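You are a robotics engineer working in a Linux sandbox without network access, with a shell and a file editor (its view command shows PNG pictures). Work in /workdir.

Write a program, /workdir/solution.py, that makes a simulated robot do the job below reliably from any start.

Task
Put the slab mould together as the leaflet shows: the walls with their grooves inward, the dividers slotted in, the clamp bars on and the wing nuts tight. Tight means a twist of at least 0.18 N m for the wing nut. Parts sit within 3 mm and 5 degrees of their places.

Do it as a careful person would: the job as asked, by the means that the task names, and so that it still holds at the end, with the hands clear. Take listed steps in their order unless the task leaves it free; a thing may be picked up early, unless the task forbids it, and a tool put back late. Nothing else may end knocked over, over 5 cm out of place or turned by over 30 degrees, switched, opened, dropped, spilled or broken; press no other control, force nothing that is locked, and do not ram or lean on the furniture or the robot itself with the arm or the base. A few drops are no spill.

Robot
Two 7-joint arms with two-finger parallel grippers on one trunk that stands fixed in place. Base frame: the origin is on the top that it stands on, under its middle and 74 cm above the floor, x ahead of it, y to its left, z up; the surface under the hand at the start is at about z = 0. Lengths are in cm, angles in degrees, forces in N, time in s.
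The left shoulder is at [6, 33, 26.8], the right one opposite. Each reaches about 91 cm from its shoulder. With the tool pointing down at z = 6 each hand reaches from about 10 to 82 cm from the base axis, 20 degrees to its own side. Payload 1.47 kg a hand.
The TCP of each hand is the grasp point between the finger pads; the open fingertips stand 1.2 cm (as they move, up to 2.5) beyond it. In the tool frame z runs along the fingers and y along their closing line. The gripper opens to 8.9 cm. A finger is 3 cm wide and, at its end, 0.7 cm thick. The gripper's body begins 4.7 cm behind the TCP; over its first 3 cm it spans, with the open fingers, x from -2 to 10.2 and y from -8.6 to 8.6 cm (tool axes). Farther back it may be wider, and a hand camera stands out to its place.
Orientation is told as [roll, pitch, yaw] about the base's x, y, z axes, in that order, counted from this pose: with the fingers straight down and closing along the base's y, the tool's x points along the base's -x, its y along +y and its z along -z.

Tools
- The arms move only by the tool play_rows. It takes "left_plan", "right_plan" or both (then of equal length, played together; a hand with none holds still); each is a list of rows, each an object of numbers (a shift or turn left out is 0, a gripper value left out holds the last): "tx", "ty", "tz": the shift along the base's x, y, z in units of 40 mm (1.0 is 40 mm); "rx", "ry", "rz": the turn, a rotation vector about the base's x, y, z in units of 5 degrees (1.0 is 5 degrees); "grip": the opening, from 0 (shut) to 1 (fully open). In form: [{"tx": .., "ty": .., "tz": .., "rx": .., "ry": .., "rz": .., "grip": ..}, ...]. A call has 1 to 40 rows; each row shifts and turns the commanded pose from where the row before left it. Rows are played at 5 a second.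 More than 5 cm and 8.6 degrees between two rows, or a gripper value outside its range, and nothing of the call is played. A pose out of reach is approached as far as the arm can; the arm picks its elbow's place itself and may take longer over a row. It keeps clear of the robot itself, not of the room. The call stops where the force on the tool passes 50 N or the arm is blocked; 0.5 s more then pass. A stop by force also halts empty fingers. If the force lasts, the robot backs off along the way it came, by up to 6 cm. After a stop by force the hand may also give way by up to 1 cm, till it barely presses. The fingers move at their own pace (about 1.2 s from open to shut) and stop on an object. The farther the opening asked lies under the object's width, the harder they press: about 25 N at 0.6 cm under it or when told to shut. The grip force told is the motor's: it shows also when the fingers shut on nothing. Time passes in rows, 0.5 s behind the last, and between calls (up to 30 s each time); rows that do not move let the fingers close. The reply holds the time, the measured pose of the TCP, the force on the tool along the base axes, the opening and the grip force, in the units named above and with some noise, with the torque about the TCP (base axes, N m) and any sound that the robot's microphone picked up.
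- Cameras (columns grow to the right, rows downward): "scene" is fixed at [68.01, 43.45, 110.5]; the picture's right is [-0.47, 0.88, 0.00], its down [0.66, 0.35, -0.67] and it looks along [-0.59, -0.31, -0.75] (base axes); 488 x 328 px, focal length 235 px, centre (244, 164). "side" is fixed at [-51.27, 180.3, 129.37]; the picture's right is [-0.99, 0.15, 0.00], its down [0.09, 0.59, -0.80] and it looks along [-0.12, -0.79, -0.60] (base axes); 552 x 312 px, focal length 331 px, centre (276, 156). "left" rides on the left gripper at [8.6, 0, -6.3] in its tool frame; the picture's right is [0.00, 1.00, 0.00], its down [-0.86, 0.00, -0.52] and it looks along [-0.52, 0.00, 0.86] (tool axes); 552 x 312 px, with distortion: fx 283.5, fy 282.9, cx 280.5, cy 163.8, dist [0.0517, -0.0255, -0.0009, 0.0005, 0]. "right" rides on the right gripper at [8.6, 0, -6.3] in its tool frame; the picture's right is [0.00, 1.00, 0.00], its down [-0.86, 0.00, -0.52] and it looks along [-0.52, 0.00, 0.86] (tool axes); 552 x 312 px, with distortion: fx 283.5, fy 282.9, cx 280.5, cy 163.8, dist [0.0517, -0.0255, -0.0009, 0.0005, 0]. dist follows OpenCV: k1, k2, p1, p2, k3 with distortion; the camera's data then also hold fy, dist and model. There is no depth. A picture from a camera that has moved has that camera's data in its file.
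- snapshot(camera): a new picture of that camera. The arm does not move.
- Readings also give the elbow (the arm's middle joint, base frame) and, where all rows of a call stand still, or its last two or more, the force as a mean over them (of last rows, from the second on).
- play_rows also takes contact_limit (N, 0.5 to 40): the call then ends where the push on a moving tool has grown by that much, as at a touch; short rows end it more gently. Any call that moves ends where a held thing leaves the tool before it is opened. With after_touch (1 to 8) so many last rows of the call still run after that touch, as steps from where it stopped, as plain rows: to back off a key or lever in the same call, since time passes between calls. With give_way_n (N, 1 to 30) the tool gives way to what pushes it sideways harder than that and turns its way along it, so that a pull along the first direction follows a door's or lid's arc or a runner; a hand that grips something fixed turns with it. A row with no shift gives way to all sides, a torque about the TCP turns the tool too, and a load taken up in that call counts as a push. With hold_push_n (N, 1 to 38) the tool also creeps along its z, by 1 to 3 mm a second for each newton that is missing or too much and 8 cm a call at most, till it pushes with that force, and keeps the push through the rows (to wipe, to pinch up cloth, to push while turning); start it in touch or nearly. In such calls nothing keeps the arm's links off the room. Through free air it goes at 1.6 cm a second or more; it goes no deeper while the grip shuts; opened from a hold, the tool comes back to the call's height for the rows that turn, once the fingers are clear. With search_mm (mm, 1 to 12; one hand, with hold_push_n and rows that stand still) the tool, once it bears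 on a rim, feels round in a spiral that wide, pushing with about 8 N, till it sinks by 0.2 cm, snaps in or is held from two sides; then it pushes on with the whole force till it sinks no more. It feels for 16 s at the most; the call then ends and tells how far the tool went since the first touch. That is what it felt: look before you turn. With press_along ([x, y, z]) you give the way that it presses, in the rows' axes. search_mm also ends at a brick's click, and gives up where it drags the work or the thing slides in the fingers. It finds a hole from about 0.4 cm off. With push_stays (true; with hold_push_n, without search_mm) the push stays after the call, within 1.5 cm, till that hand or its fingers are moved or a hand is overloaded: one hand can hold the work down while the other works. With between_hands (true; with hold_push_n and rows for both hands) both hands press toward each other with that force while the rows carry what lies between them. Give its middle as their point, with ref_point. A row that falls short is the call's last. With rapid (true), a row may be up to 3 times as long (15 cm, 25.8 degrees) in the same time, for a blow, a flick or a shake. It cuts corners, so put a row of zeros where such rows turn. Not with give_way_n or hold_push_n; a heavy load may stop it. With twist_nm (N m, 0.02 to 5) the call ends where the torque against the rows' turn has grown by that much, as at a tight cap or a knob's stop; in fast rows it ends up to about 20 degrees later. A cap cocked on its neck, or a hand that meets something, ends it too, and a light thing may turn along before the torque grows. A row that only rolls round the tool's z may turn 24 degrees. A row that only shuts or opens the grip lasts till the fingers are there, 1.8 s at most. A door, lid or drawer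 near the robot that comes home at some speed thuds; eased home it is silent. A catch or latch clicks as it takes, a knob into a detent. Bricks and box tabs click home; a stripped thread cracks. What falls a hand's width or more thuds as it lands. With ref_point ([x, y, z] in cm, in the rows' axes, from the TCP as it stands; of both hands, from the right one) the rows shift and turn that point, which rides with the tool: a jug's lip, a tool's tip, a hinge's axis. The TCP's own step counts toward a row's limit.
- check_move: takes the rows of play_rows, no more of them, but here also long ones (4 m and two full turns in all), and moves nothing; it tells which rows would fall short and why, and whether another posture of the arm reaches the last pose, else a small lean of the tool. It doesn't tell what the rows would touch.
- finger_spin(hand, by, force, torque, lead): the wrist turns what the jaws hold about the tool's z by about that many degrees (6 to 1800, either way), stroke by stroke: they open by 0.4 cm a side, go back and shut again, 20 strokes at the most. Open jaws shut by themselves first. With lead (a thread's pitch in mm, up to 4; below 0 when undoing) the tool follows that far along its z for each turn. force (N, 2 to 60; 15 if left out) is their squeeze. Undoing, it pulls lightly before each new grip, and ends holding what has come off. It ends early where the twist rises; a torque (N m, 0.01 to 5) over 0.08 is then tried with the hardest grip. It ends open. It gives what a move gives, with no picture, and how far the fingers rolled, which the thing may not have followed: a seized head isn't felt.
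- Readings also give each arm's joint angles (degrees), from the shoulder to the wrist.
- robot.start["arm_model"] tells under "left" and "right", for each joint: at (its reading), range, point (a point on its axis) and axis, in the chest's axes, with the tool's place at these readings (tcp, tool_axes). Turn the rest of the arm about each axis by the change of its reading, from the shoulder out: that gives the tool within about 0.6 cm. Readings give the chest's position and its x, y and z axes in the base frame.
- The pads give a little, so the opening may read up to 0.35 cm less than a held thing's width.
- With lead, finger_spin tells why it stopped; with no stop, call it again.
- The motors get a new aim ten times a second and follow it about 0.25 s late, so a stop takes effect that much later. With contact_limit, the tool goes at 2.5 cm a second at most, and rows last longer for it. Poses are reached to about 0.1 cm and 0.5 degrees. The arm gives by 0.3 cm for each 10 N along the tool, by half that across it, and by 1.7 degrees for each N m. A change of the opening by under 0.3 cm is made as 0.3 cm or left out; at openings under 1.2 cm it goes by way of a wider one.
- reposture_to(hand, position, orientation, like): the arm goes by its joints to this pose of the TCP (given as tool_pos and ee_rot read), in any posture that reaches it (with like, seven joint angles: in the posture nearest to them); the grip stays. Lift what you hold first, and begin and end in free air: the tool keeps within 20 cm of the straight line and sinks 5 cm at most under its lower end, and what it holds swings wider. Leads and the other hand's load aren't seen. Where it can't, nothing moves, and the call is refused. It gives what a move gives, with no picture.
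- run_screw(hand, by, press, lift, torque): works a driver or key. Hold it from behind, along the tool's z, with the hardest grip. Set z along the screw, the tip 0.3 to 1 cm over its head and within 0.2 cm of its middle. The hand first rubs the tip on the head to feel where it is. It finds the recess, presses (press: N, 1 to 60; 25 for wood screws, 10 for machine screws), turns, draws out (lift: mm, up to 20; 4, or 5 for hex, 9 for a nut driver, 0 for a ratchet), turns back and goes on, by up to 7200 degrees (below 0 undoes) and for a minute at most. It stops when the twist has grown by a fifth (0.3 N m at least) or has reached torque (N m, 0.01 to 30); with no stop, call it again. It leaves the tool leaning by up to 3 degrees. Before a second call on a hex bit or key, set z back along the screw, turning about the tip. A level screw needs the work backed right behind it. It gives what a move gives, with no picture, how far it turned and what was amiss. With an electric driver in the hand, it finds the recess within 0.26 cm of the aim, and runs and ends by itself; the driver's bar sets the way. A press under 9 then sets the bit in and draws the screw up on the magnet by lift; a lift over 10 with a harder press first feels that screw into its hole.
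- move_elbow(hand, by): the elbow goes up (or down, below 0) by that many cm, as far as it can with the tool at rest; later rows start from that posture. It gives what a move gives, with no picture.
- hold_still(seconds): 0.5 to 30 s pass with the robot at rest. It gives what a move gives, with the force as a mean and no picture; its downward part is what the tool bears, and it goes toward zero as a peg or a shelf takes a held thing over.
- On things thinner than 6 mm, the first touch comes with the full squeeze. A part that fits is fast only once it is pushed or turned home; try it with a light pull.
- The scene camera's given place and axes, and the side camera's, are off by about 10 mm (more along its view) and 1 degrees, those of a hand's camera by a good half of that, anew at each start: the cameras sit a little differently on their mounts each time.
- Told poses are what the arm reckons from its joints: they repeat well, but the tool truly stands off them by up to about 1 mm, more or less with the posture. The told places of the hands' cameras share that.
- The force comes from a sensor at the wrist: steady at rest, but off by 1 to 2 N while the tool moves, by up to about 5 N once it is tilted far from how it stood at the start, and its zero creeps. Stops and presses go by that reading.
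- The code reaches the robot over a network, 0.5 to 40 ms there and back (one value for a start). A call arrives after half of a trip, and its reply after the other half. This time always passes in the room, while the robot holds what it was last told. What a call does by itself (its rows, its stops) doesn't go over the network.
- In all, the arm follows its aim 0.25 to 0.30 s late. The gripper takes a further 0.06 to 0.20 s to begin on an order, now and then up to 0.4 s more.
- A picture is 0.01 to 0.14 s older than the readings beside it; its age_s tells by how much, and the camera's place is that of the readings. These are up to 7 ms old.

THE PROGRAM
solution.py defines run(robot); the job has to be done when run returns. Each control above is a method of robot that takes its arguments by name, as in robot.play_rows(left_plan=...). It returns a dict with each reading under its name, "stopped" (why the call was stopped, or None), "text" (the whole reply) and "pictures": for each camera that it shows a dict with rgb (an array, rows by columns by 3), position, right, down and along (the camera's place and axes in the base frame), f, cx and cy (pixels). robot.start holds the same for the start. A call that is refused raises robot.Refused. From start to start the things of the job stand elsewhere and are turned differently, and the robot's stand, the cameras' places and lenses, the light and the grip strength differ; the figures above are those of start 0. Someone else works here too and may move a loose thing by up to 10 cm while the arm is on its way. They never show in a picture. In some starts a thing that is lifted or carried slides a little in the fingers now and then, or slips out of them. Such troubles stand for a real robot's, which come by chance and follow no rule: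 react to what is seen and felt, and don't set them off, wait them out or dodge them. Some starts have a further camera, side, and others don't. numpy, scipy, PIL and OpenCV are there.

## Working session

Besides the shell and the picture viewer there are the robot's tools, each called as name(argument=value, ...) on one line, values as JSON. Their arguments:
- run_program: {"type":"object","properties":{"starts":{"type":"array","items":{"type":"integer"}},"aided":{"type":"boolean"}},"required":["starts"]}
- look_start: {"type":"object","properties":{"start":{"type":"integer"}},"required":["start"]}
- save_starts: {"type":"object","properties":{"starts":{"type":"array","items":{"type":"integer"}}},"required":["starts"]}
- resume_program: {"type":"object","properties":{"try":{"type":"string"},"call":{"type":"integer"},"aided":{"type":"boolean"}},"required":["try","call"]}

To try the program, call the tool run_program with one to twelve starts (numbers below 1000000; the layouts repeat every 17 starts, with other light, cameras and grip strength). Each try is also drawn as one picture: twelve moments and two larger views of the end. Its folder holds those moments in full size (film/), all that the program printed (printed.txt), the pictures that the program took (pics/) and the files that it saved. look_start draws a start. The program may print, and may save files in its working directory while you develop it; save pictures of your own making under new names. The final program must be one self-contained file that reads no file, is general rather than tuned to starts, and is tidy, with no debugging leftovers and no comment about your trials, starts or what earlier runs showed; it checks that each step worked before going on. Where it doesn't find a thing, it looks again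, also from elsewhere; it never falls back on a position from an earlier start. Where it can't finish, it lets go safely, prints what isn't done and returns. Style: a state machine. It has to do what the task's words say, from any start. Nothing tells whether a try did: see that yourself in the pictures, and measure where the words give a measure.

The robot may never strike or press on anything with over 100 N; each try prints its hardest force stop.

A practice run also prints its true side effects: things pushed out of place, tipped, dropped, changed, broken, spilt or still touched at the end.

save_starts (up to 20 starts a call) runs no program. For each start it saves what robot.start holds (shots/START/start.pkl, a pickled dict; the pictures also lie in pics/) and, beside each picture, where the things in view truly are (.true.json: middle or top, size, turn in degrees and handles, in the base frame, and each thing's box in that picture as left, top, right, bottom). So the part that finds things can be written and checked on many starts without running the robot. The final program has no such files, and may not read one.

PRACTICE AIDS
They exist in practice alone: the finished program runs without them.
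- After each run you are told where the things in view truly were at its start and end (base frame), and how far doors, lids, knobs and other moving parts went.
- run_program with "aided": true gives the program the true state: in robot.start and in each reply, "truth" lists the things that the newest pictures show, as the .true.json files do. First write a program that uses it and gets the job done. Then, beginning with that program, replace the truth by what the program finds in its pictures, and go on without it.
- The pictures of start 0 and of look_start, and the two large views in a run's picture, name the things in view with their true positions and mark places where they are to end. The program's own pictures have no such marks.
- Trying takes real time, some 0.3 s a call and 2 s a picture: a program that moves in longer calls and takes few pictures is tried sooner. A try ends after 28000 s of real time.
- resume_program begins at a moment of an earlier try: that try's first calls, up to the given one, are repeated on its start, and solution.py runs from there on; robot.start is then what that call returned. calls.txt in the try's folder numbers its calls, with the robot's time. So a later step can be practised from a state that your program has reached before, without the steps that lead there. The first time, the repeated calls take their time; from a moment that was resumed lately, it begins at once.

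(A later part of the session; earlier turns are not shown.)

View /workdir/tmp/m1.png

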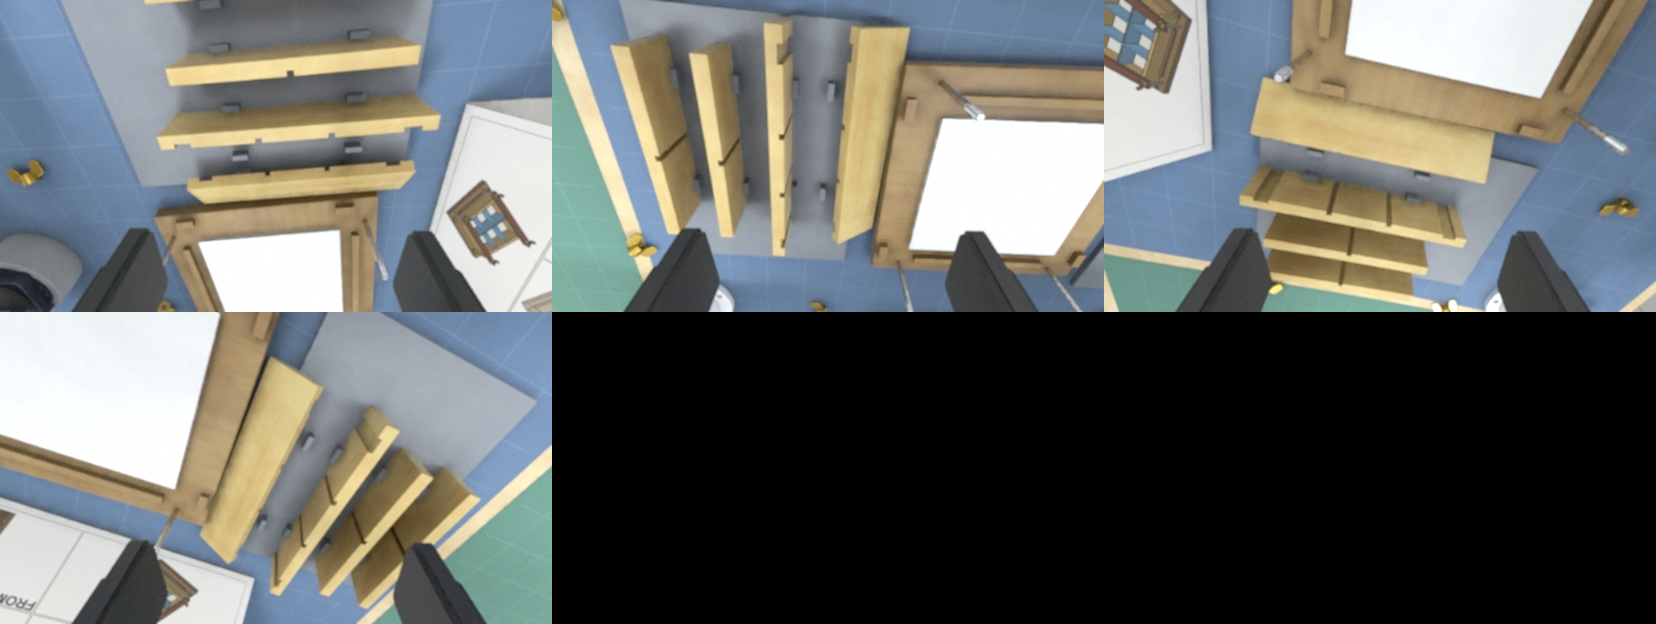

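```bash
cd /workdir && wc -l src/*.py && cat build.sh && cat src/a_head.py src/b_boxes.py
```

```text
   120 src/a_head.py
    85 src/b_boxes.py
   311 src/c_arm.py
   181 src/d_parts.py
   206 src/e_camera.py
   190 src/f_find.py
   118 src/f_nuts.py
   114 src/f_strays.py
    98 src/fa_mould.py
   216 src/g_room.py
   246 src/ga_grips.py
   655 src/h_job.py
  2540 total
#!/bin/bash
# usage: build.sh [extra dev files]; without extras: the final program (log lines stripped)
cd /workdir
if [ $# -eq 0 ]; then cat src/*.py | grep -v '^\s*log(' > solution.py; else cat src/*.py "$@" > solution.py; fi
cat src/*.py > tmp/lib.py
"""Assembles the slab mould: long walls, short walls, dividers, clamp bars and wing nuts.

Lengths are in cm and angles in degrees. The job runs as a state machine (class Job).
"""
import contextlib
import functools
import itertools
import math

import cv2
import numpy as np
from scipy.spatial.transform import Rotation

HANDS = ("left", "right")
X, Y, Z = np.eye(3)
TOOL_DOWN = np.diag([-1.0, 1.0, -1.0])


class Trouble(Exception):
    """A step did not work; the state machine decides how to go on."""


class NoWay(Trouble):
    """A hand cannot get to a pose, or the robot would not carry out a call."""


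class MouldMoved(Trouble):
    """The mould is not where it was thought to be."""


class Missing(Trouble):
    """A part is not where it was thought to be; it was last known near a point."""

    def __init__(self, text, kind, point):
        super().__init__(text)
        self.kind, self.point = kind, point


# ---------------------------------------------------------------- poses

def spin(vector):
    """Rotation matrix of a rotation vector in degrees."""
    return cv2.Rodrigues(np.radians(np.asarray(vector, float)))[0]


def spin_of(matrix):
    """Rotation vector in degrees of a rotation matrix."""
    return Rotation.from_matrix(matrix).as_rotvec(degrees=True)


def wrap(angle, period=360.0):
    return (angle + period / 2) % period - period / 2


def heading(vector):
    return math.degrees(math.atan2(vector[1], vector[0]))


def direction(angle):
    return np.array([math.cos(math.radians(angle)), math.sin(math.radians(angle)), 0.0])


def unit(vector):
    return vector / np.linalg.norm(vector)


class Pose:
    """A rigid placement: position p and axes R (as columns)."""

    def __init__(self, p=(0, 0, 0), R=None):
        self.p = np.array(p, float)
        self.R = np.eye(3) if R is None else np.array(R, float)

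    def __matmul__(self, other):
        return Pose(self.p + self.R @ other.p, self.R @ other.R)

    def __call__(self, points):
        return np.asarray(points, float) @ self.R.T + self.p

    def local(self, points):
        return (np.asarray(points, float) - self.p) @ self.R

    def inv(self):
        back = np.linalg.inv(self.R)
        return Pose(-back @ self.p, back)

    def moved(self, shift):
        return Pose(self.p + shift, self.R)

    def raised(self, height):
        return self.moved(height * Z)

    def backed(self, distance):
        """This pose, drawn back along its own z."""
        return self.moved(-distance * self.R[:, 2])

    def at_height(self, height):
        return self.raised(height - self.p[2])

    def turned(self, vector, about=None):
        """This pose turned by a rotation vector (outer axes) about a point."""
        about = self.p if about is None else np.asarray(about, float)
        turn = spin(vector)
        return Pose(about + turn @ (self.p - about), turn @ self.R)

    def gap(self, other):
        """Shift and turn (outer axes) that lead from this pose to the other."""
        return other.p - self.p, spin_of(other.R @ self.R.T)

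    @property
    def yaw(self):
        return heading(self.R[:, 0])


def flat(x, y, z=0.0, yaw=0.0):
    return Pose((x, y, z), spin(yaw * Z))


def tool_axes(yaw, pitch=0.0, roll=0.0):
    return spin(yaw * Z) @ spin(pitch * Y) @ spin(roll * X) @ TOOL_DOWN


# ---------------------------------------------------------------- boxes

class Boxes:
    """A set of boxes in any orientation; they stand for all that can hide or hit something."""

    def __init__(self, centres=(), axes=(), halves=()):
        self.centres = np.reshape(centres, (-1, 3)).astype(float)
        self.axes = np.reshape(axes, (-1, 3, 3)).astype(float)
        self.halves = np.reshape(halves, (-1, 3)).astype(float)

    @staticmethod
    def spanning(*spans):
        """Upright boxes, each given as (x0, x1, y0, y1, z0, z1)."""
        ends = np.reshape(spans, (-1, 3, 2))
        return Boxes(ends.mean(2), [np.eye(3)] * len(ends), np.abs(ends[..., 1] - ends[..., 0]) / 2)

    @staticmethod
    def rod(start, end, radius, overhang=0.0):
        along = unit(end - start)
        across = unit(np.cross(along, X if abs(along[2]) > 0.9 else Z))
        return Boxes((start + end) / 2, np.c_[along, across, np.cross(along, across)],
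                     (np.linalg.norm(end - start) / 2 + overhang, radius, radius))

    @staticmethod
    def column(x, y, radius, low, high):
        """A round column, as three boxes that make a hexagon."""
        return Boxes([(x, y, (low + high) / 2)] * 3, [spin(60 * turn * Z) for turn in range(3)],
                     [(radius, 0.58 * radius, (high - low) / 2)] * 3)

    def __add__(self, other):
        return Boxes(np.r_[self.centres, other.centres], np.r_[self.axes, other.axes],
                     np.r_[self.halves, other.halves])

    def placed(self, pose):
        return Boxes(pose(self.centres), pose.R @ self.axes, self.halves)

    def grown(self, margin):
        return Boxes(self.centres, self.axes, self.halves + margin)

    def above(self, height):
        """The boxes that reach over a height."""
        tall = self.corners()[..., 2].max(1) > height
        return Boxes(self.centres[tall], self.axes[tall], self.halves[tall])

    def corners(self):
        signs = np.array([(x, y, z) for x in (-1, 1) for y in (-1, 1) for z in (-1, 1)])
        return self.centres[:, None] + (signs * self.halves[:, None]) @ self.axes.transpose(0, 2, 1)

    def distance(self, other):
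        """Lower bound of the gap between two sets (separating axes); below 0 they overlap."""
        if not len(self.centres) or not len(other.centres):
            return math.inf
        between = other.centres[None] - self.centres[:, None]
        outside = np.maximum(np.abs(np.einsum("abi,bij->abj", between, other.axes)) - other.halves, 0)
        rough = np.linalg.norm(outside, axis=2)
        a, b = np.nonzero(rough - np.linalg.norm(self.halves, axis=1)[:, None] <= rough.min())
        ours, theirs = self.axes[a].transpose(0, 2, 1), other.axes[b].transpose(0, 2, 1)
        crossed = np.cross(ours[:, :, None], theirs[:, None]).reshape(-1, 9, 3)
        lengths = np.linalg.norm(crossed, axis=2, keepdims=True)
        tests = np.concatenate([ours, theirs, np.where(lengths > 1e-3, crossed / np.maximum(lengths, 1e-3), Z)], 1)
        apart = np.abs(tests @ between[a, b, :, None])
        apart -= np.abs(tests @ self.axes[a]) @ self.halves[a, :, None]
        apart -= np.abs(tests @ other.axes[b]) @ other.halves[b, :, None]
        return float(apart.max(1).min())

    def hide(self, points, eye, slack=0.0):
        """Which points lie behind a box as seen from the eye, by more than the slack."""
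        rays = points - eye
        last = 1 - slack / np.linalg.norm(rays, axis=1)
        hidden = np.zeros(len(points), bool)
        for centre, axes, half in zip(self.centres, self.axes, self.halves):
            start, way = (eye - centre) @ axes, rays @ axes + 1e-9
            low, high = (-half - start) / way, (half - start) / way
            enter, leave = np.minimum(low, high).max(1), np.maximum(low, high).min(1)
            hidden |= (enter < leave) & (enter > 0) & (enter < last)
        return hidden


def joined(sets):
    return sum(sets, Boxes())


BENCH = Boxes.spanning((-200, 200, -200, 200, -10, -0.25))
```

```bash
cd /workdir && cat src/ga_grips.py src/f_strays.py
```

```text
# ---------------------------------------------------------------- grips

class Grip:
    """A way to hold a part: the tool's pose in the part's frame, the width held and the opening before.

    A low grip needs the fingertips just above what the part lies on.
    """

    def __init__(self, pose, width, opening, cost, low=False, symmetry=Pose()):
        self.pose, self.width, self.opening, self.cost, self.low = pose, width, opening, cost, low
        self.symmetry = symmetry

    def mirrored(self, symmetry):
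        return Grip(symmetry @ self.pose, self.width, self.opening, self.cost, self.low, symmetry)

    def fits(self, width):
        return max(self.width - 0.4, 0.15) < width < self.width + 0.35

    def leaves_room_for(self, other):
        """Whether a second hand can hold the part at the same time, and come and go."""
        if self.pose.R[:, 2] @ other.pose.R[:, 2] < -0.75:
            return False
        ours, theirs = (joined(gripper_boxes(grip.opening).placed(grip.pose.backed(back)) for back in (0, 4))
                        for grip in (self, other))
        return ours.distance(theirs) > 0.45


def side_grips(kind, quarters, offsets, leans):
    """Grips from the long sides of a part, off its middle toward the camera, with the tool's pitch and roll."""
    grips = []
    for quarter, yaw, offset, (pitch, roll) in itertools.product(quarters, (0, 180), offsets, leans):
        width, height = (kind.height, kind.width) if quarter % 180 else (kind.width, kind.height)
        opening, R = width + (1.0 if roll else 1.5), tool_axes(yaw, pitch, roll)
        lowest = min(0.2, height / 4) + 1.5 * abs(R[2, 0]) + (opening / 2 + 0.7) * abs(R[2, 1])
        if lowest < 0.85 * height:
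            tip = (max(height - 2.7, lowest) - height / 2) * Z - offset * direction(yaw)
            pose = Pose(kind.middle, spin(quarter * X)) @ Pose(tip, R).backed(finger_reach(width))
            cost = abs(pitch) / 8 + (pitch < 0) + abs(roll) / 3 + abs(offset - offsets[0]) / 3
            grips.append(Grip(pose, width, opening, cost, low=height < 1 or roll != 0))
    return grips


def nut_grips(nut, twists, pitches, offsets):
    """Grips from above on a nut as it lies; without a twist the fingers close on the ends of its wings.

    Leaning fingers take it with their low corners, and then hold the hub better than the wings.
    """
    corners, hub, grips = nut.pose(NUT_PIECES.reshape(-1, 3)), nut.pose(0.7 * Z), []
    for twist, pitch, offset in itertools.product(twists, pitches, offsets):
        yaw = nut.pose.yaw + 90 + twist
        across, R = (corners - hub) @ direction(yaw + 90), tool_axes(yaw, pitch)
        shift = (offset - np.clip(0.035 * pitch, -1.15, 1.15)) * direction(yaw)
        shift += (across.max() + across.min()) / 2 * direction(yaw + 90)
        tip = Pose(hub + shift, R).at_height(max(corners[:, 2].min(), -0.1) + 0.12 + 1.5 * abs(R[2, 0]))
        cost = abs(offset) / 2 + (pitch / 16) ** 2 * (1.5 if abs(wrap(twist, 180)) < 35 else 1)
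        width = np.ptp(across)
        grips.append(Grip(nut.pose.inv() @ tip.backed(finger_reach(width)), width, width + 1.0, cost, low=True))
    return grips


SEATING_GRIPS = {kind: side_grips(kind, [0], offsets, [(pitch, 0) for pitch in (0, 12, -12, 24)]) for kind, offsets in (
    (LONG_WALL, (1.6, 4.0)), (SHORT_WALL, (1.5, 4.0)), (TWO_SLOT, (1.5, 4.0)), (ONE_SLOT, (2.4, 4.5)), (BAR, (4.6, 7.0)))}
SEATING_GRIPS[NUT] = [Grip(Pose(1.3 * Z, TOOL_DOWN).backed(finger_reach(NUT.width)), NUT.width, 1.5, 0.0)]
RAIL_GRIPS = [Grip(Pose((0, side * RAIL_AT, PLATE_TOP + 0.2), tool_axes(yaw)).backed(finger_reach(RAIL_WIDTH)),
                   RAIL_WIDTH, RAIL_WIDTH + 0.65, 0.0) for side in (1, -1) for yaw in (0, 180)]


def passing_grips(kind, leans):
    """Grips from all sides and all along a part, for a hand that only passes it on."""
    far = kind.length / 2 - 2.2
    return side_grips(kind, range(0, 360, 90), (3.5, far, 0, -3.5, -far), leans)


# ---------------------------------------------------------------- planning

SLIDE = 4.0


class Hold:
    """One hand's share in moving a part. The hand that seats it has a place, and the turn that the part gets there."""

    def __init__(self, arm, grip, cost, place=None, turn=0):
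        self.arm, self.grip, self.cost, self.place, self.turn = arm, grip, cost, place, turn

    def mirrored(self, symmetry):
        return Hold(self.arm, self.grip.mirrored(symmetry), self.cost, self.place, self.turn)


class Plan:
    """How a part gets to its place: the holds, and its poses where two hands meet.

    A plan with a spot only lays the part down again, with the tool at that pose.
    """

    def __init__(self, thing, holds, meetings=(), spot=None):
        self.thing, self.holds, self.meetings, self.spot = thing, list(holds), list(meetings), spot
        self.misses = 0


def cheapest_first(holds):
    return sorted((hold for hold in holds if hold.cost < math.inf), key=lambda hold: hold.cost)


class Planner:
    """Chooses hands and grips."""

    def __init__(self, room):
        self.room = room
        self.failed_picks = []

    def pick_cost(self, arm, grip, thing):
        pose = thing.pose @ grip.pose
        if pose.R[2, 2] > -0.5:
            return math.inf
        failures = sum(np.linalg.norm(pose.p - other.p) < 1.2 and (pose.R * other.R).sum() > 2.9 for other in self.failed_picks)
        return grip.cost + 3 * failures + 6 * (1 + pose.R[2, 2]) + self.room.effort(arm, pose, grip.opening, thing)

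    def picks(self, thing, grips):
        return cheapest_first(Hold(arm, grip, self.pick_cost(arm, grip, thing)) for arm in self.room.arms for grip in grips)

    def puts(self, places, thing=None):
        """All the holds with which a part can be seated in one of the places."""
        @functools.cache
        def effort(arm, grip, place, turn):
            opening, approach = (STROKE_OPENING, STROKE_LIFT) if place.kind is NUT else (grip.opening, 7)
            return self.room.effort(arm, self.room.mould.target(place, turn) @ grip.pose, opening, thing, approach)

        return cheapest_first(
            Hold(arm, grip, grip.cost + max(effort(arm, grip, place, (turn + more) % 360) for more in place.sweep), place, turn)
            for arm in self.room.arms for place in places for grip in SEATING_GRIPS[place.kind] for turn in place.turns)

    def plan(self, places, things):
        """The simplest plan that brings one of the things to one of the places, or None."""
        puts = self.puts(places)
        direct = []
        for thing in things:
            thing.relabel()
            for pick in self.picks(thing, SEATING_GRIPS[thing.kind]):
                direct += [(pick.cost + put.cost - pick.grip.cost, Plan(thing, [put])) for put in puts
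                           if put.arm is pick.arm and put.grip is pick.grip]
        if direct:
            return min(direct, key=lambda each: each[0])[1]
        ways = (self.pass_nut, self.set_aside) if places[0].kind is NUT else (self.pass_once, self.pass_twice)
        return next(filter(None, (way(thing, puts) for way in ways for thing in things)), None)

    def relay(self, thing, chains, tries=12):
        """A plan for the cheapest chain of holds whose hands can meet."""
        chains = (chain for chain in sorted(chains, key=lambda chain: sum(hold.cost for hold in chain))
                  if all(giver.grip.leaves_room_for(taker.grip) for giver, taker in zip(chain, chain[1:])))
        meeting = functools.cache(lambda giver, taker: self.meeting(thing, giver, taker))
        for chain in itertools.islice(chains, tries):
            if all(meeting(*pair) for pair in zip(chain, chain[1:])):
                return Plan(thing, chain, [meeting(*pair) for pair in zip(chain, chain[1:])])
        return None

    @staticmethod
    def takers(puts):
        """For each hand and grip its best put, on every side of the part that is alike."""
        best = {(put.arm, put.grip): put for put in puts[::-1]}
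        return [put.mirrored(symmetry) for put in best.values() for symmetry in put.place.kind.symmetries]

    def any_picks(self, thing):
        leans = [(0, 0), (24, 0), (-24, 0), (0, 12), (0, -12), (0, 18), (0, -18)]
        return self.picks(thing, passing_grips(thing.kind, leans))[:16]

    def pass_once(self, thing, puts, picks=None):
        pairs = itertools.product(self.any_picks(thing) if picks is None else picks, self.takers(puts))
        return self.relay(thing, [(pick, put) for pick, put in pairs if pick.arm is not put.arm])

    def pass_twice(self, thing, puts):
        between = [Hold(arm, grip, grip.cost) for arm in self.room.arms for grip in passing_grips(thing.kind, [(0, 0)])]
        chains = []
        for pick in self.any_picks(thing)[:6]:
            seconds = [hold for hold in between if hold.arm is not pick.arm and pick.grip.leaves_room_for(hold.grip)]
            chains += [(pick, second, put) for second in seconds for put in self.takers(puts)
                       if put.arm is pick.arm and put.grip.cost < 2]
        return self.relay(thing, chains, 24)

    def pass_nut(self, nut, puts):
        return self.pass_once(nut, puts, self.picks(nut, nut_grips(nut, (0, 180), (0, 12, -12), (0, 0.5, -0.5, 0.9, -0.9))))

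    def set_aside(self, nut, _):
        """A plan that takes a nut however it can be had, and lays it down again."""
        grips = nut_grips(nut, range(0, 360, 15), (0, 14, -14, 23, -23, 30, -30, 38, -36, 46), (0, 0.5, -0.5))
        picks = self.picks(nut, grips)
        pose = self.laying_pose(picks[0].arm, nut) if picks else None
        return Plan(nut, picks[:1], spot=pose) if pose else None

    def laying_pose(self, layer, nut):
        """The pose in which a hand lays a nut where either hand can take it from all sides; None if there is none."""
        options = []
        for spot in self.room.free_spots:
            poses = [Pose(spot + 0.1 * Z, tool_axes(yaw)).backed(finger_reach(0)) for yaw in range(0, 360, 30)]
            efforts = {arm: np.array([self.room.effort(arm, pose, 5.0, nut) for pose in poses]) for arm in self.room.arms}
            worst = sum(min(9, each.reshape(2, -1).min(0).max()) for each in efforts.values())
            options += [(worst + effort, pose) for effort, pose in zip(efforts[layer], poses) if effort < math.inf]
        return min(options, key=lambda each: each[0], default=(0, None))[1]

    def best_slide(self):
        """The shift of the empty base that leaves the fewest places out of both hands' reach."""
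        base, best = self.room.mould.base, (math.inf, None)
        start, around = base.pose, self.room.fixtures + joined(thing.boxes for thing in self.room.loose)
        for way in np.zeros(3), Y, -Y, X, -X:
            base.pose = start @ Pose(SLIDE * way)
            if best[0] > 0 and (not way.any() or base.boxes.distance(around) > 0.5):
                count = sum(not self.puts([place]) for place in self.room.mould.places)
                best = min(best, (count, base.pose.p - start.p), key=lambda each: each[0])
        base.pose = start
        return best[1]

    def meeting(self, thing, giver, taker):
        """A pose of a part in which both hands can hold it, low and not over the mould; None if there is none."""
        wrists = [hold.grip.pose(-20 * Z) for hold in (giver, taker)]
        up = -unit(giver.grip.pose.R[:, 2] + taker.grip.pose.R[:, 2])
        side = unit(np.cross(up, wrists[0] - wrists[1]))
        upright = Pose((giver.grip.pose.p + taker.grip.pose.p) / 2, np.c_[np.cross(side, up), side, up]).inv()
        facing = heading(giver.arm.chain.shoulder - taker.arm.chain.shoulder)
        mould = self.room.mould.base.pose.p

        def awkwardness(option):
            x, y, z, swing = option
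            over_mould = max(0, 21 - math.hypot(x - mould[0], y - mould[1]))
            return z / 8 + abs(swing) / 60 + over_mould / 4 + np.linalg.norm((x, y) - thing.middle[:2]) / 40

        @functools.cache
        def clear(arm):
            return self.room.obstacles(arm, [thing], other_arm=False)

        options = itertools.product((24, 32, 40), range(-28, 29, 8), (11, 17, 25), (0, 25, -25, 50, -50, 80, -80))
        for x, y, z, swing in sorted(options, key=awkwardness):
            pose = flat(x, y, z, facing + swing) @ upright
            if thing.kind.boxes.placed(pose).distance(clear(giver.arm)) < 3:
                continue
            bodies = []
            for hold in (giver, taker):
                tool, hand = pose @ hold.grip.pose, gripper_boxes(hold.grip.opening)
                if any(self.room.gap(hold.arm, via, hand, clear(hold.arm), 17) < 2.5 for via in (tool, tool.backed(7))):
                    break
                bodies.append((hold.arm.chain.links(hold.arm.chain.solve(tool)), hand.placed(tool)))
            else:
                (links, hand), (other_links, other_hand) = bodies
                if min(links.distance(other_links + other_hand), hand.distance(other_links)) > 2:
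                    return pose
        return None


# ---------------------------------------------------------------- finding parts that have fallen or been moved

def anneal(score, start, spread, rounds=12, count=300):
    """The best pose near a start by a narrowing random search; the spread holds 3 shifts and 3 turns."""
    chance = np.random.default_rng(0)
    mean, root = np.zeros(6), np.diag(np.array(spread, float))
    for _ in range(rounds):
        steps = mean + chance.standard_normal((count, 6)) @ root.T
        steps[0] = mean
        turns = Rotation.from_rotvec(steps[:, 3:], degrees=True).as_matrix()
        scores = score(start(steps[:, :3]), start.R @ turns)
        elite = steps[np.argsort(-scores)[:count // 10]]
        root = np.linalg.cholesky(0.7 * np.cov(elite.T) + 0.3 * root @ root.T + 1e-8 * np.eye(6))
        mean = elite.mean(0)
    return scores.max(), start @ Pose(mean[:3], spin(mean[3:]))


def face_scorer(views, kind, width, depth, blur):
    """Scores poses of a part's middle by how much its upper face, so wide, outshines what lies around it."""
    feature, inset = tinted(kind.outlines[0].tint[0]), min(2 * blur, width / 2)
    images = [cv2.GaussianBlur(feature(view.colours()), (0, 0), 6 * blur) for view in views]
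    masks = [view.free_mask() for view in views]
    edge = [(x, side * width / 2, 0, side) for x in np.linspace(-0.45, 0.45, 9) * kind.length for side in (1, -1)]
    edge += [(side * kind.length / 2, y * width, side, 0) for y in (-0.25, 0, 0.25) for side in (1, -1)]
    edge, outward = (np.c_[half, np.zeros(len(edge))] for half in np.hsplit(np.array(edge), 2))
    probes = np.r_[edge - inset * outward, edge + 2 * blur * outward] + depth / 2 * Z

    def score(centres, axes):
        points = centres[:, None] + probes @ axes.transpose(0, 2, 1)
        total = weight = 0.0
        for view, image, mask in zip(views, images, masks):
            pixels = view.project(points)
            inside, outside = np.hsplit(sample(image, pixels), 2)
            free = np.minimum(*np.hsplit(sample(mask, pixels), 2))
            total, weight = total + free * np.tanh((inside - outside) / 0.3), weight + free
        return (total / (weight + 1)).mean(1)
    return score


ANYHOW = (1.0, 1.0, 1.0, 15.0, 6.0, 4.0)


def find_stray(views, kind, point, radius, scenery, fixtures, targets):
    """A list of one part that is not yet among the scenery, however it lies near a point or sits in a target; or none."""
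    blockers = joined(thing.boxes for thing in scenery) + BENCH
    feature, trials = tinted(kind.outlines[0].tint[0]), []
    plans = [TopView(views, feature, flat(*point[:2], height), (radius + 12,) * 2, 0.2) for height in np.arange(1, 13, 1.6)]
    seats = [target.backed(-kind.height / 2) for target in targets]
    for quarter, width, depth in ((0, kind.width, kind.height), (90, kind.height, kind.width)):
        seeds = [seed for plan in plans
                 for seed in plan.search(strip_pattern(kind.length, 0.85 * width), np.arange(0, 180, 3), 4)]
        seeds = [pose.backed(depth / 2) for _, pose in sorted(seeds, key=lambda seed: -seed[0])]
        seeds = [pose for pose in seeds if all(np.linalg.norm((pose.p - thing.middle)[:2]) > 1 for thing in scenery[1:])]
        rough, fine = (face_scorer(views, kind, width, depth, blur) for blur in (0.4, 0.2))
        seeds = [anneal(rough, seed, (1.0, 0.6, 1.0, 20 if width > 2 else 3, 7, 3), 7, 200)[1] for seed in seeds[:10]]
        for seed in seeds + ([] if quarter else seats):
            score, pose = anneal(fine, seed, (0.3, 0.2, 0.3, 8 if width > 2 else 3, 2, 1), 6, 150)
            trials.append((score, (pose @ Pose(R=spin(quarter * X))).backed(kind.height / 2)))
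    found = []
    for score, pose in sorted(trials, key=lambda trial: -trial[0])[:6]:
        thing = Thing(kind, pose)
        fit(views, [Group([thing], ANYHOW, pose.backed(-kind.height / 2))], scenery)
        thing = right_way_round(views, thing, [kind], [X, Y, Z], scenery)
        group = Group([thing], ANYHOW, thing.pose.backed(-kind.height / 2))
        fit(views, [group], scenery, reaches=FINE)
        seated = any(np.all(np.abs(seat.local(thing.middle)) < (1.0, 0.6, 5.0)) for seat in seats)
        resting = blockers.distance(thing.boxes) > -0.35 and (blockers + fixtures).distance(thing.boxes) < 1.3
        log('   stray %.2f q %.2f %.2f gap %.2f' % (score, group.quality, group.ends_quality, blockers.distance(thing.boxes)), seated, resting, thing.middle, thing.pose.R[2], group.spread)
        placed = seated or resting and group.spread[:3].max() < 0.4
        if group.found and placed and notch_evidence(views, thing, scenery) > 0.07:
            thing.views = views
            found.append((score + group.quality, thing))
    return [thing for _, thing in sorted(found, key=lambda each: -each[0])[:1]]


# ---------------------------------------------------------------- following a part whose pose is nearly known

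def refit(thing, views, doubt, frame, scenery=()):
    """Moves a part to where the views show it, by the doubt in a frame; tells whether they do.

    The end of a long part has several edges, so other places along its length are tried too; they must fit clearly better.
    """
    others = [other for other in scenery if other is not thing]
    if thing.kind is NUT:
        sight = NutSight(views, thing.middle, joined(other.boxes for other in others))
        if not sight.views:
            return False
        pose = sight.adjust(thing.pose, doubt, frame)
        found = sight.quality(pose) > 0.5
        log('   refit nut q %.2f' % sight.quality(pose), len(sight.views), thing.pose.gap(pose))
    else:
        count, trials = min(4, int(10 * doubt[0])), []
        for shift in 0.2 * np.arange(-count, count + 1):
            group = Group([Thing(thing.kind, thing.pose @ Pose(shift * X))], doubt, frame)
            fit(views, [group], others, reaches=COARSE[bool(shift):])
            trials.append((group.quality + group.ends_quality - 0.25 * bool(shift), group))
        group = max(trials, key=lambda trial: trial[0])[1]
        pose, found = group.things[0].pose, group.found
        log('   refit q %.2f %.2f' % (group.quality, group.ends_quality), group.seen, thing.pose.local(pose.p), group.total, group.spread)
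    if found:
        thing.pose = pose
    return found


def relocate(thing, view, scenery):
    """Takes a close view of a resting part into account; tells whether the part is still there."""
    if thing.kind is NUT:
        sight = NutSight([view] + thing.views, thing.middle, joined(t.boxes for t in scenery if t is not thing))
        if len(sight.views) > 1:
            before, thing.pose = thing.pose, sight.locate(thing.middle, 0.3)[1].pose
            thing.relabel(before.R)
    return refit(thing, [view], (1, 1, 0.03, 0, 0, 3), thing.stance, scenery)
```

```bash
cd /workdir && sed -n 1,330p src/h_job.py
```

```text
# ---------------------------------------------------------------- the job

OUTLOOKS = ((28, 20, 42), (44, 14, 42), (14, 52, 42))
PECKS = [(0, 0, 0), (0, 0.06, 0), (0, -0.06, 0), (0.07, 0, 0), (-0.07, 0, 0), (0, 0, 0.4), (0, 0, -0.4),
         (0.06, 0.1, 0), (-0.06, -0.1, 0), (-0.12, 0.05, 0), (0.12, -0.05, 0)]
NUT_PECKS = [np.zeros(3)] + [radius * direction(angle) for radius, step in ((0.13, 60), (0.26, 30))
                             for angle in range(90, 450, step)]
NUDGES = [(0, 0), (0.09, 0), (-0.09, 0), (0.17, 0), (-0.17, 0), (0, 0.09), (0, -0.09)]
REACHES = [(0, 0), (0, 0.2), (0, -0.2), (0, 0.4), (0, -0.4), (0.4, 0), (-0.4, 0)]
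OVER_STUDS = STUD_TOP + 2.5
LOOSENED = 0.9
TIGHT = 0.36  # N m, with a margin for the noise of the reading and for settling
STROKE_END = 195
SLACK = 90  # degrees by which a wing nut first stays short of the bar
SETBACKS_PER_PART, SETBACKS_IN_ALL = 8, 30


class Job:
    """The state machine. Each state is a method that returns the next state, or None at the end."""

    def __init__(self, robot):
        link = Link(robot)
        self.arms = [Arm(link, hand) for hand in HANDS]
        self.room = Room(self.arms)
        self.planner = Planner(self.room)
        self.views, self.bench = [], None
        self.plan = self.goal = self.sought = self.stray = None
        self.unchecked = False
        self.setbacks = self.all_setbacks = 0

    @property
    def mould(self):
        return self.room.mould

    @property
    def hold(self):
        return self.plan.holds[0]

    def nearest_first(self, point):
        return sorted(self.arms, key=lambda arm: np.linalg.norm((point - arm.chain.shoulder)[:2]))

    # ------------------------------------------------------------ finding everything

    def look_around(self):
        """Each hand turns on the spot, high up, to find the base and the leaflet."""
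        for arm in self.arms:
            arm.line(arm.pose.at_height(max(38, arm.pose.p[2])))
            spot = arm.pose.p
            if self.setbacks:
                spot = OUTLOOKS[self.setbacks % len(OUTLOOKS)] * np.array([1, np.sign(arm.chain.shoulder[1]), 1])
                self.room.park(self.room.other(arm))
            azimuth = heading(spot - arm.chain.shoulder)
            rolls = np.linspace(30, 330, 5)[::1 if (arm.pose.yaw + 180 - azimuth) % 360 < 180 else -1]
            arm.reposture(Pose(spot, tool_axes(azimuth + rolls[0])))
            for roll in rolls:
                arm.line(Pose(spot, tool_axes(azimuth + roll)))
                self.views.append(self.room.view(arm))
            arm.straighten()
        base = find_base(self.views)
        if base is None:
            raise Trouble("the base was not found")
        for arm in self.arms:
            white_balance(self.views, base, arm.eye)
        self.note_surroundings(base)
        self.room.mould = Mould(base)
        return self.calibrate

    def note_surroundings(self, base):
        """The leaflet tells how the bench is laid out, and where the wall behind it is."""
        leaflet = find_leaflet(self.views, base)
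        if leaflet is None:
            raise Trouble("the leaflet was not found")
        self.room.fixtures = leaflet_boxes(leaflet) + wall_boxes(leaflet)
        self.room.other_work = leaflet_boxes(leaflet, 36, 120)
        self.bench = Pose(base.p, leaflet.R)

    def calibrate(self):
        """Views of the base from all round give its place, and how the cameras sit on the hands."""
        base = self.mould.base
        middle = base.pose(FLOOR_TOP * Z)
        for arm in self.nearest_first(middle)[::-1]:
            poses = self.room.viewpoints(arm, middle, 30, 5)
            poses += self.room.viewpoints(arm, middle, 25, 2, slants=(0, 15, 45))[::-1]
            self.views += self.room.views_from(arm, poses)
        eyes, trials = [arm.eye for arm in self.arms], []
        for quarter in (0, 90):
            for eye in eyes:
                eye.error = np.zeros(6)
            group = Group([Thing(BASE, base.pose.turned(quarter * Z))], (1, 1, 0.05, 0, 0, 4))
            fit(self.views, [group], eyes=eyes, reaches=(12, 9) + COARSE)
            trials.append((group.quality, group.things[0].pose, [eye.error for eye in eyes]))
        quality, base.pose, errors = max(trials, key=lambda trial: trial[0])
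        log('  calibrate', [t[0] for t in trials], base.pose.p, base.pose.yaw, errors)
        if quality < 0.6:
            raise Trouble("the base's outline does not fit the pictures")
        for eye, error in zip(eyes, errors):
            eye.error = error
            white_balance(self.views, base.pose, eye)
        self.note_surroundings(base.pose.at_height(0))
        return self.survey

    def look_over(self, spots, distance, count):
        """Views of spots on the bench, each by the nearer arm that can see it."""
        plans = {arm: [] for arm in self.arms}
        for spot in spots:
            wanted = count
            for arm in self.nearest_first(spot):
                poses = self.room.viewpoints(arm, spot, distance, wanted) if wanted else []
                plans[arm] += poses
                wanted -= len(poses)
        return [view for arm, poses in plans.items() for view in self.room.views_from(arm, poses)]

    def survey(self):
        """Finds the parts in their holders and the wing nuts on the bench."""
        room, base = self.room, self.mould.base
        self.views += self.look_over(self.bench([(x, 3, 3) for x in (-36, -22, 22, 36)]), 30, 2)
        for kinds, count in (([LONG_WALL], 2), ([SHORT_WALL], 2), ([ONE_SLOT, TWO_SLOT], 3), ([BAR], 2)):
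            frame = self.bench.at_height(base.pose.p[2] + HOLDER_TOP)
            room.loose += find_standing(self.views, kinds, frame, (56, 28), room.things, count)
        groups = [Group([base], (1, 1, 0.1, 0, 0, 4))] + [Group([thing], LOOSE) for thing in room.loose]
        fit(self.views, groups, eyes=[arm.eye for arm in self.arms], reaches=(5,) + FINE)
        self.mould.level = base.pose.p[2]
        for kinds, width, rim in (((LONG_WALL, SHORT_WALL), 20.0, 2.5), ((ONE_SLOT, TWO_SLOT), 21.5, 1.75)):
            parts = [thing for thing in room.loose if thing.kind in kinds]
            if parts:
                holder = Holder(parts, self.bench, width, rim)
                room.fixtures += holder.boxes
                room.free_spots += holder.free_spots
                room.other_work += holder.beyond if ONE_SLOT in kinds else Boxes()
        room.loose += find_nuts(self.views, self.bench, (65, 50), (0.9,), room.things)
        log('  eyes', [a.eye.error for a in self.arms], [round(g.quality, 2) for g in groups], 'base', base.pose.p, base.pose.yaw)
        log(*['  found %s %s %.1f\n' % (t.kind.name, t.middle, t.pose.yaw) for t in room.loose])
        self.setbacks = 0
        return self.make_room

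    def make_room(self):
        """Where a place lies too near a shoulder for either hand, draws the empty base a little way on by a rail."""
        base, shift = self.mould.base, self.planner.best_slide()
        log('  slide', shift)
        holds = [hold for hold in self.planner.picks(base, RAIL_GRIPS)
                 if self.room.effort(hold.arm, (base.pose @ hold.grip.pose).moved(shift), 1, base) < math.inf]
        if not shift.any() or not holds:
            return self.choose
        arm, grip = holds[0].arm, holds[0].grip
        self.room.park(self.room.other(arm))
        arm.set_opening(grip.opening)
        self.room.go(arm, (base.pose @ grip.pose).raised(8))
        arm.straighten()
        self.mould.measure([self.room.view(arm)], self.room.things)
        goal = base.pose @ grip.pose
        arm.line(goal.raised(1.5))
        arm.feel(goal.p - arm.pose.p)
        if arm.pose.p[2] > goal.p[2] + 0.3 or not grip.fits(arm.shut()):
            arm.release(grip.opening)
            raise Trouble("the fingers missed the base's rail")
        start = arm.pose.p
        arm.feel(shift, limit=25, step=0.3)
        log('  slid', arm.pose.p - start, arm.wrench())
        self.mould.move_to(base.pose.moved((arm.pose.p - start) * [1, 1, 0]))
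        arm.release(grip.opening)
        self.mould.measure([self.room.view(arm)], self.room.things)
        return self.choose

    def find_mould(self):
        """Looks for the mould anew, from all sides."""
        base = self.mould.base.pose
        for arm in self.arms:
            self.room.back_out(arm)
        views = self.look_over([base(FLOOR_TOP * Z)], 36, 5)
        found = find_base(views)
        if found is None:
            raise MouldMoved("the mould was not found")
        self.mould.move_to(flat(*found.p[:2], base.p[2], base.yaw + wrap(found.yaw - base.yaw, 90)))
        self.mould.measure(views, self.room.things, 1.5)
        return self.regroup

    def find(self, views, kind, point, radius):
        """Adds a part that the views show near a point to those known; tells whether there was one."""
        if kind is NUT:
            found = find_nuts(views, flat(*point[:2]), (radius, radius), (0.9, 3.0, 8.5), self.room.things)
        else:
            targets = [self.mould.target(place) for place in self.mould.open_places() if place.kind is kind]
            found = find_stray(views, kind, point, radius, self.room.things, self.room.fixtures, targets)
        log('  find', kind.name, point, [(t.middle, t.pose.R[2]) for t in found])
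        self.room.loose += found
        self.stray = min(found, key=lambda thing: np.linalg.norm(thing.middle - point), default=None)
        return bool(found)

    def search_near(self):
        """Looks from all sides where a part was last known to be, and then round that spot."""
        kind, spot = self.sought[0], np.r_[self.sought[1][:2], 2.0]
        views = self.look_over([spot], 28, 4)
        if not self.find(views, kind, spot, 15):
            views += self.look_over([spot + 17 * direction(angle) for angle in range(0, 360, 90)], 30, 2)
            self.find(views, kind, spot, 30)
        return self.choose

    def search_wide(self):
        """Looks over the whole bench, spot by spot, for a part of the kind that is wanted next."""
        kind = self.mould.open_places()[0].kind
        spots = self.bench([(x, y, 2) for x in (0, -28, 28, -52, 52) for y in (4, -20)])
        for spot in spots:
            if self.find(self.look_over([spot], 32, 3), kind, spot, 20):
                return self.choose
        print(f"No {kind.name} was found.")
        return self.give_up

    # ------------------------------------------------------------ fetching a part

    def choose(self):
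        """Chooses the next part, its place, the hands and the grips; a part that had strayed goes first."""
        places = self.mould.open_places()
        if not places:
            return self.tighten if self.mould.untried else self.finish
        things = [thing for thing in self.room.loose if thing.kind is places[0].kind]
        if not things:
            return self.search_wide
        for place, thing in itertools.product(places, things):
            if self.mould.contains(place, thing):
                return self.adopt(place, thing)
        self.plan = self.planner.plan(places, [self.stray]) if self.stray in things else None
        self.plan = self.plan or self.planner.plan(places, things)
        if not self.plan:
            self.room.other_work = Boxes()
            self.room.loose.remove(things[0])
            raise Missing(f"no way was found to fetch a {things[0].kind.name}", things[0].kind, things[0].middle)
        log('  plan', self.plan.thing.kind.name, self.plan.thing.middle, [(h.arm.hand, h.grip.pose.p, h.grip.pose.R[:, 2], round(h.cost, 1), h.place and h.place.pose.p, h.turn) for h in self.plan.holds], [m.p for m in self.plan.meetings], self.plan.spot and self.plan.spot.p)
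        return self.hover

    def adopt(self, place, thing):
        """Goes on with a part that has slipped into its place."""
        if thing.kind is not NUT:
            self.room.loose.remove(thing)
            place.thing = Thing(place.kind, self.mould.target(place))
            return self.choose
        thing.pose = flat(*self.mould.target(place).p[:2], self.mould.base.pose.p[2] + THREAD_TOP, thing.pose.yaw)
        self.reach_nut(place, thing)
        self.room.loose.remove(thing)
        thing.pose = self.target.at_height(self.target.p[2] + self.nut_gap() - 0.1).turned(-self.swept(thing.pose.yaw) * Z)
        self.hold.arm.set_opening(STROKE_OPENING)
        return self.run_down

    def hover(self):
        """Looks at the part from just above; if it has moved, the plan is made anew."""
        thing, arm, grip = self.plan.thing, self.hold.arm, self.hold.grip
        pose, stance = thing.pose, thing.stance
        self.room.park(self.room.other(arm))
        arm.set_opening(grip.opening)
        self.room.go(arm, (pose @ grip.pose).backed(7))
        arm.straighten()
        if not relocate(thing, self.room.view(arm), self.room.things):
            self.room.loose.remove(thing)
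            raise Missing(f"the {thing.kind.name} is not where it was", thing.kind, thing.middle)
        self.goal = thing.stance @ stance.inv() @ pose @ grip.pose
        shift, turn = pose.gap(thing.pose)
        log('  relocated', thing.middle, shift, turn)
        return self.choose if np.linalg.norm(shift) > 1 or np.linalg.norm(turn) > 15 else self.pick_up

    def pick_up(self):
        """Feels down to the part, shuts the fingers on it and lifts it."""
        thing, arm, grip = self.plan.thing, self.hold.arm, self.hold.grip
        along = self.goal.R[:, 2]
        arm.line(self.goal.backed(3.5))
        touched = arm.feel(self.goal.p + 0.3 * grip.low * along - arm.pose.p, step=0.3)
        log('  down', touched, arm.pose.gap(self.goal))
        if touched and (self.goal.p - arm.pose.p) @ along > 0.5:
            arm.release(grip.opening)
            raise Trouble(f"the fingers met something at the {thing.kind.name}")
        if touched:
            arm.play([row(-(0.12 + finger_reach(grip.width) - finger_reach(grip.opening)) * along), row()])
        width = arm.shut()
        log('  gripped', width, grip.width, arm.pose.gap(self.goal))
        if not (grip.fits(width) or self.plan.spot and width > 0.2):
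            arm.release(grip.opening)
            raise Trouble(f"the fingers missed the {thing.kind.name}")
        self.room.loose.remove(thing)
        arm.take(thing)
        arm.play([row(0.5 * Z), row()])
        if arm.feel(1.6 * Z, limit=10, step=0.4):
            arm.release(grip.opening)
            raise Missing(f"the {thing.kind.name} did not come free", thing.kind, thing.middle)
        arm.line(self.room.within_reach(arm, arm.pose.raised(5)))
        return self.carry

    def carry(self):
        if len(self.plan.holds) > 1:
            return self.hand_over
        return self.lay_down if self.plan.spot else self.set_level

    def hand_over(self):
        """The other hand takes the part in free air."""
        giving, taking = self.plan.holds[:2]
        giver, taker = giving.arm, taking.arm
        self.room.park(taker)
        self.room.go(giver, giver.holding(self.plan.meetings[0]))
        giver.straighten()
        taker.set_opening(taking.grip.opening)
        self.room.go(taker, (giver.load.pose @ taking.grip.pose).backed(7))
        load = giver.load
        refit(load, [self.room.view(giver), self.room.view(taker)], (0.3, 0.15, 0.3, 2, 5, 2), giver.pose.backed(-2))
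        giver.held.pose = giver.pose.inv() @ load.pose
        if not self.reach_for(giver, taker, taking.grip):
            raise Trouble(f"the {taker.hand} hand could not take the {load.kind.name}")
        taker.take(Thing(load.kind, giver.load.pose @ taking.grip.symmetry))
        taking.grip = taking.grip.mirrored(taking.grip.symmetry)
        del self.plan.holds[0], self.plan.meetings[0]
        giver.release(giving.grip.opening)
        self.room.park(giver)
        return self.carry

    @staticmethod
    def reach_for(giver, taker, grip):
        """Feels in with open fingers, a little to one side after each bump; tells whether they got the part."""
        for aside in REACHES:
            giver.check_hold()
            goal = giver.load.pose @ grip.pose @ Pose(np.r_[aside, 0])
            taker.line(goal.backed(3.5))
            taker.feel(goal.p - taker.pose.p, limit=2.5, step=0.25)
            log('  reach', aside, taker.pose.gap(goal))
            if np.linalg.norm(goal.p - taker.pose.p) < 0.3 and grip.fits(taker.shut()):
                log('  taken', taker.opening, taker.wrench())
                return True
            taker.release(grip.opening)
        return False

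    def lay_down(self):
        """Lays the part on a free spot, to be fetched from there."""
        arm, kind = self.hold.arm, self.plan.thing.kind
```

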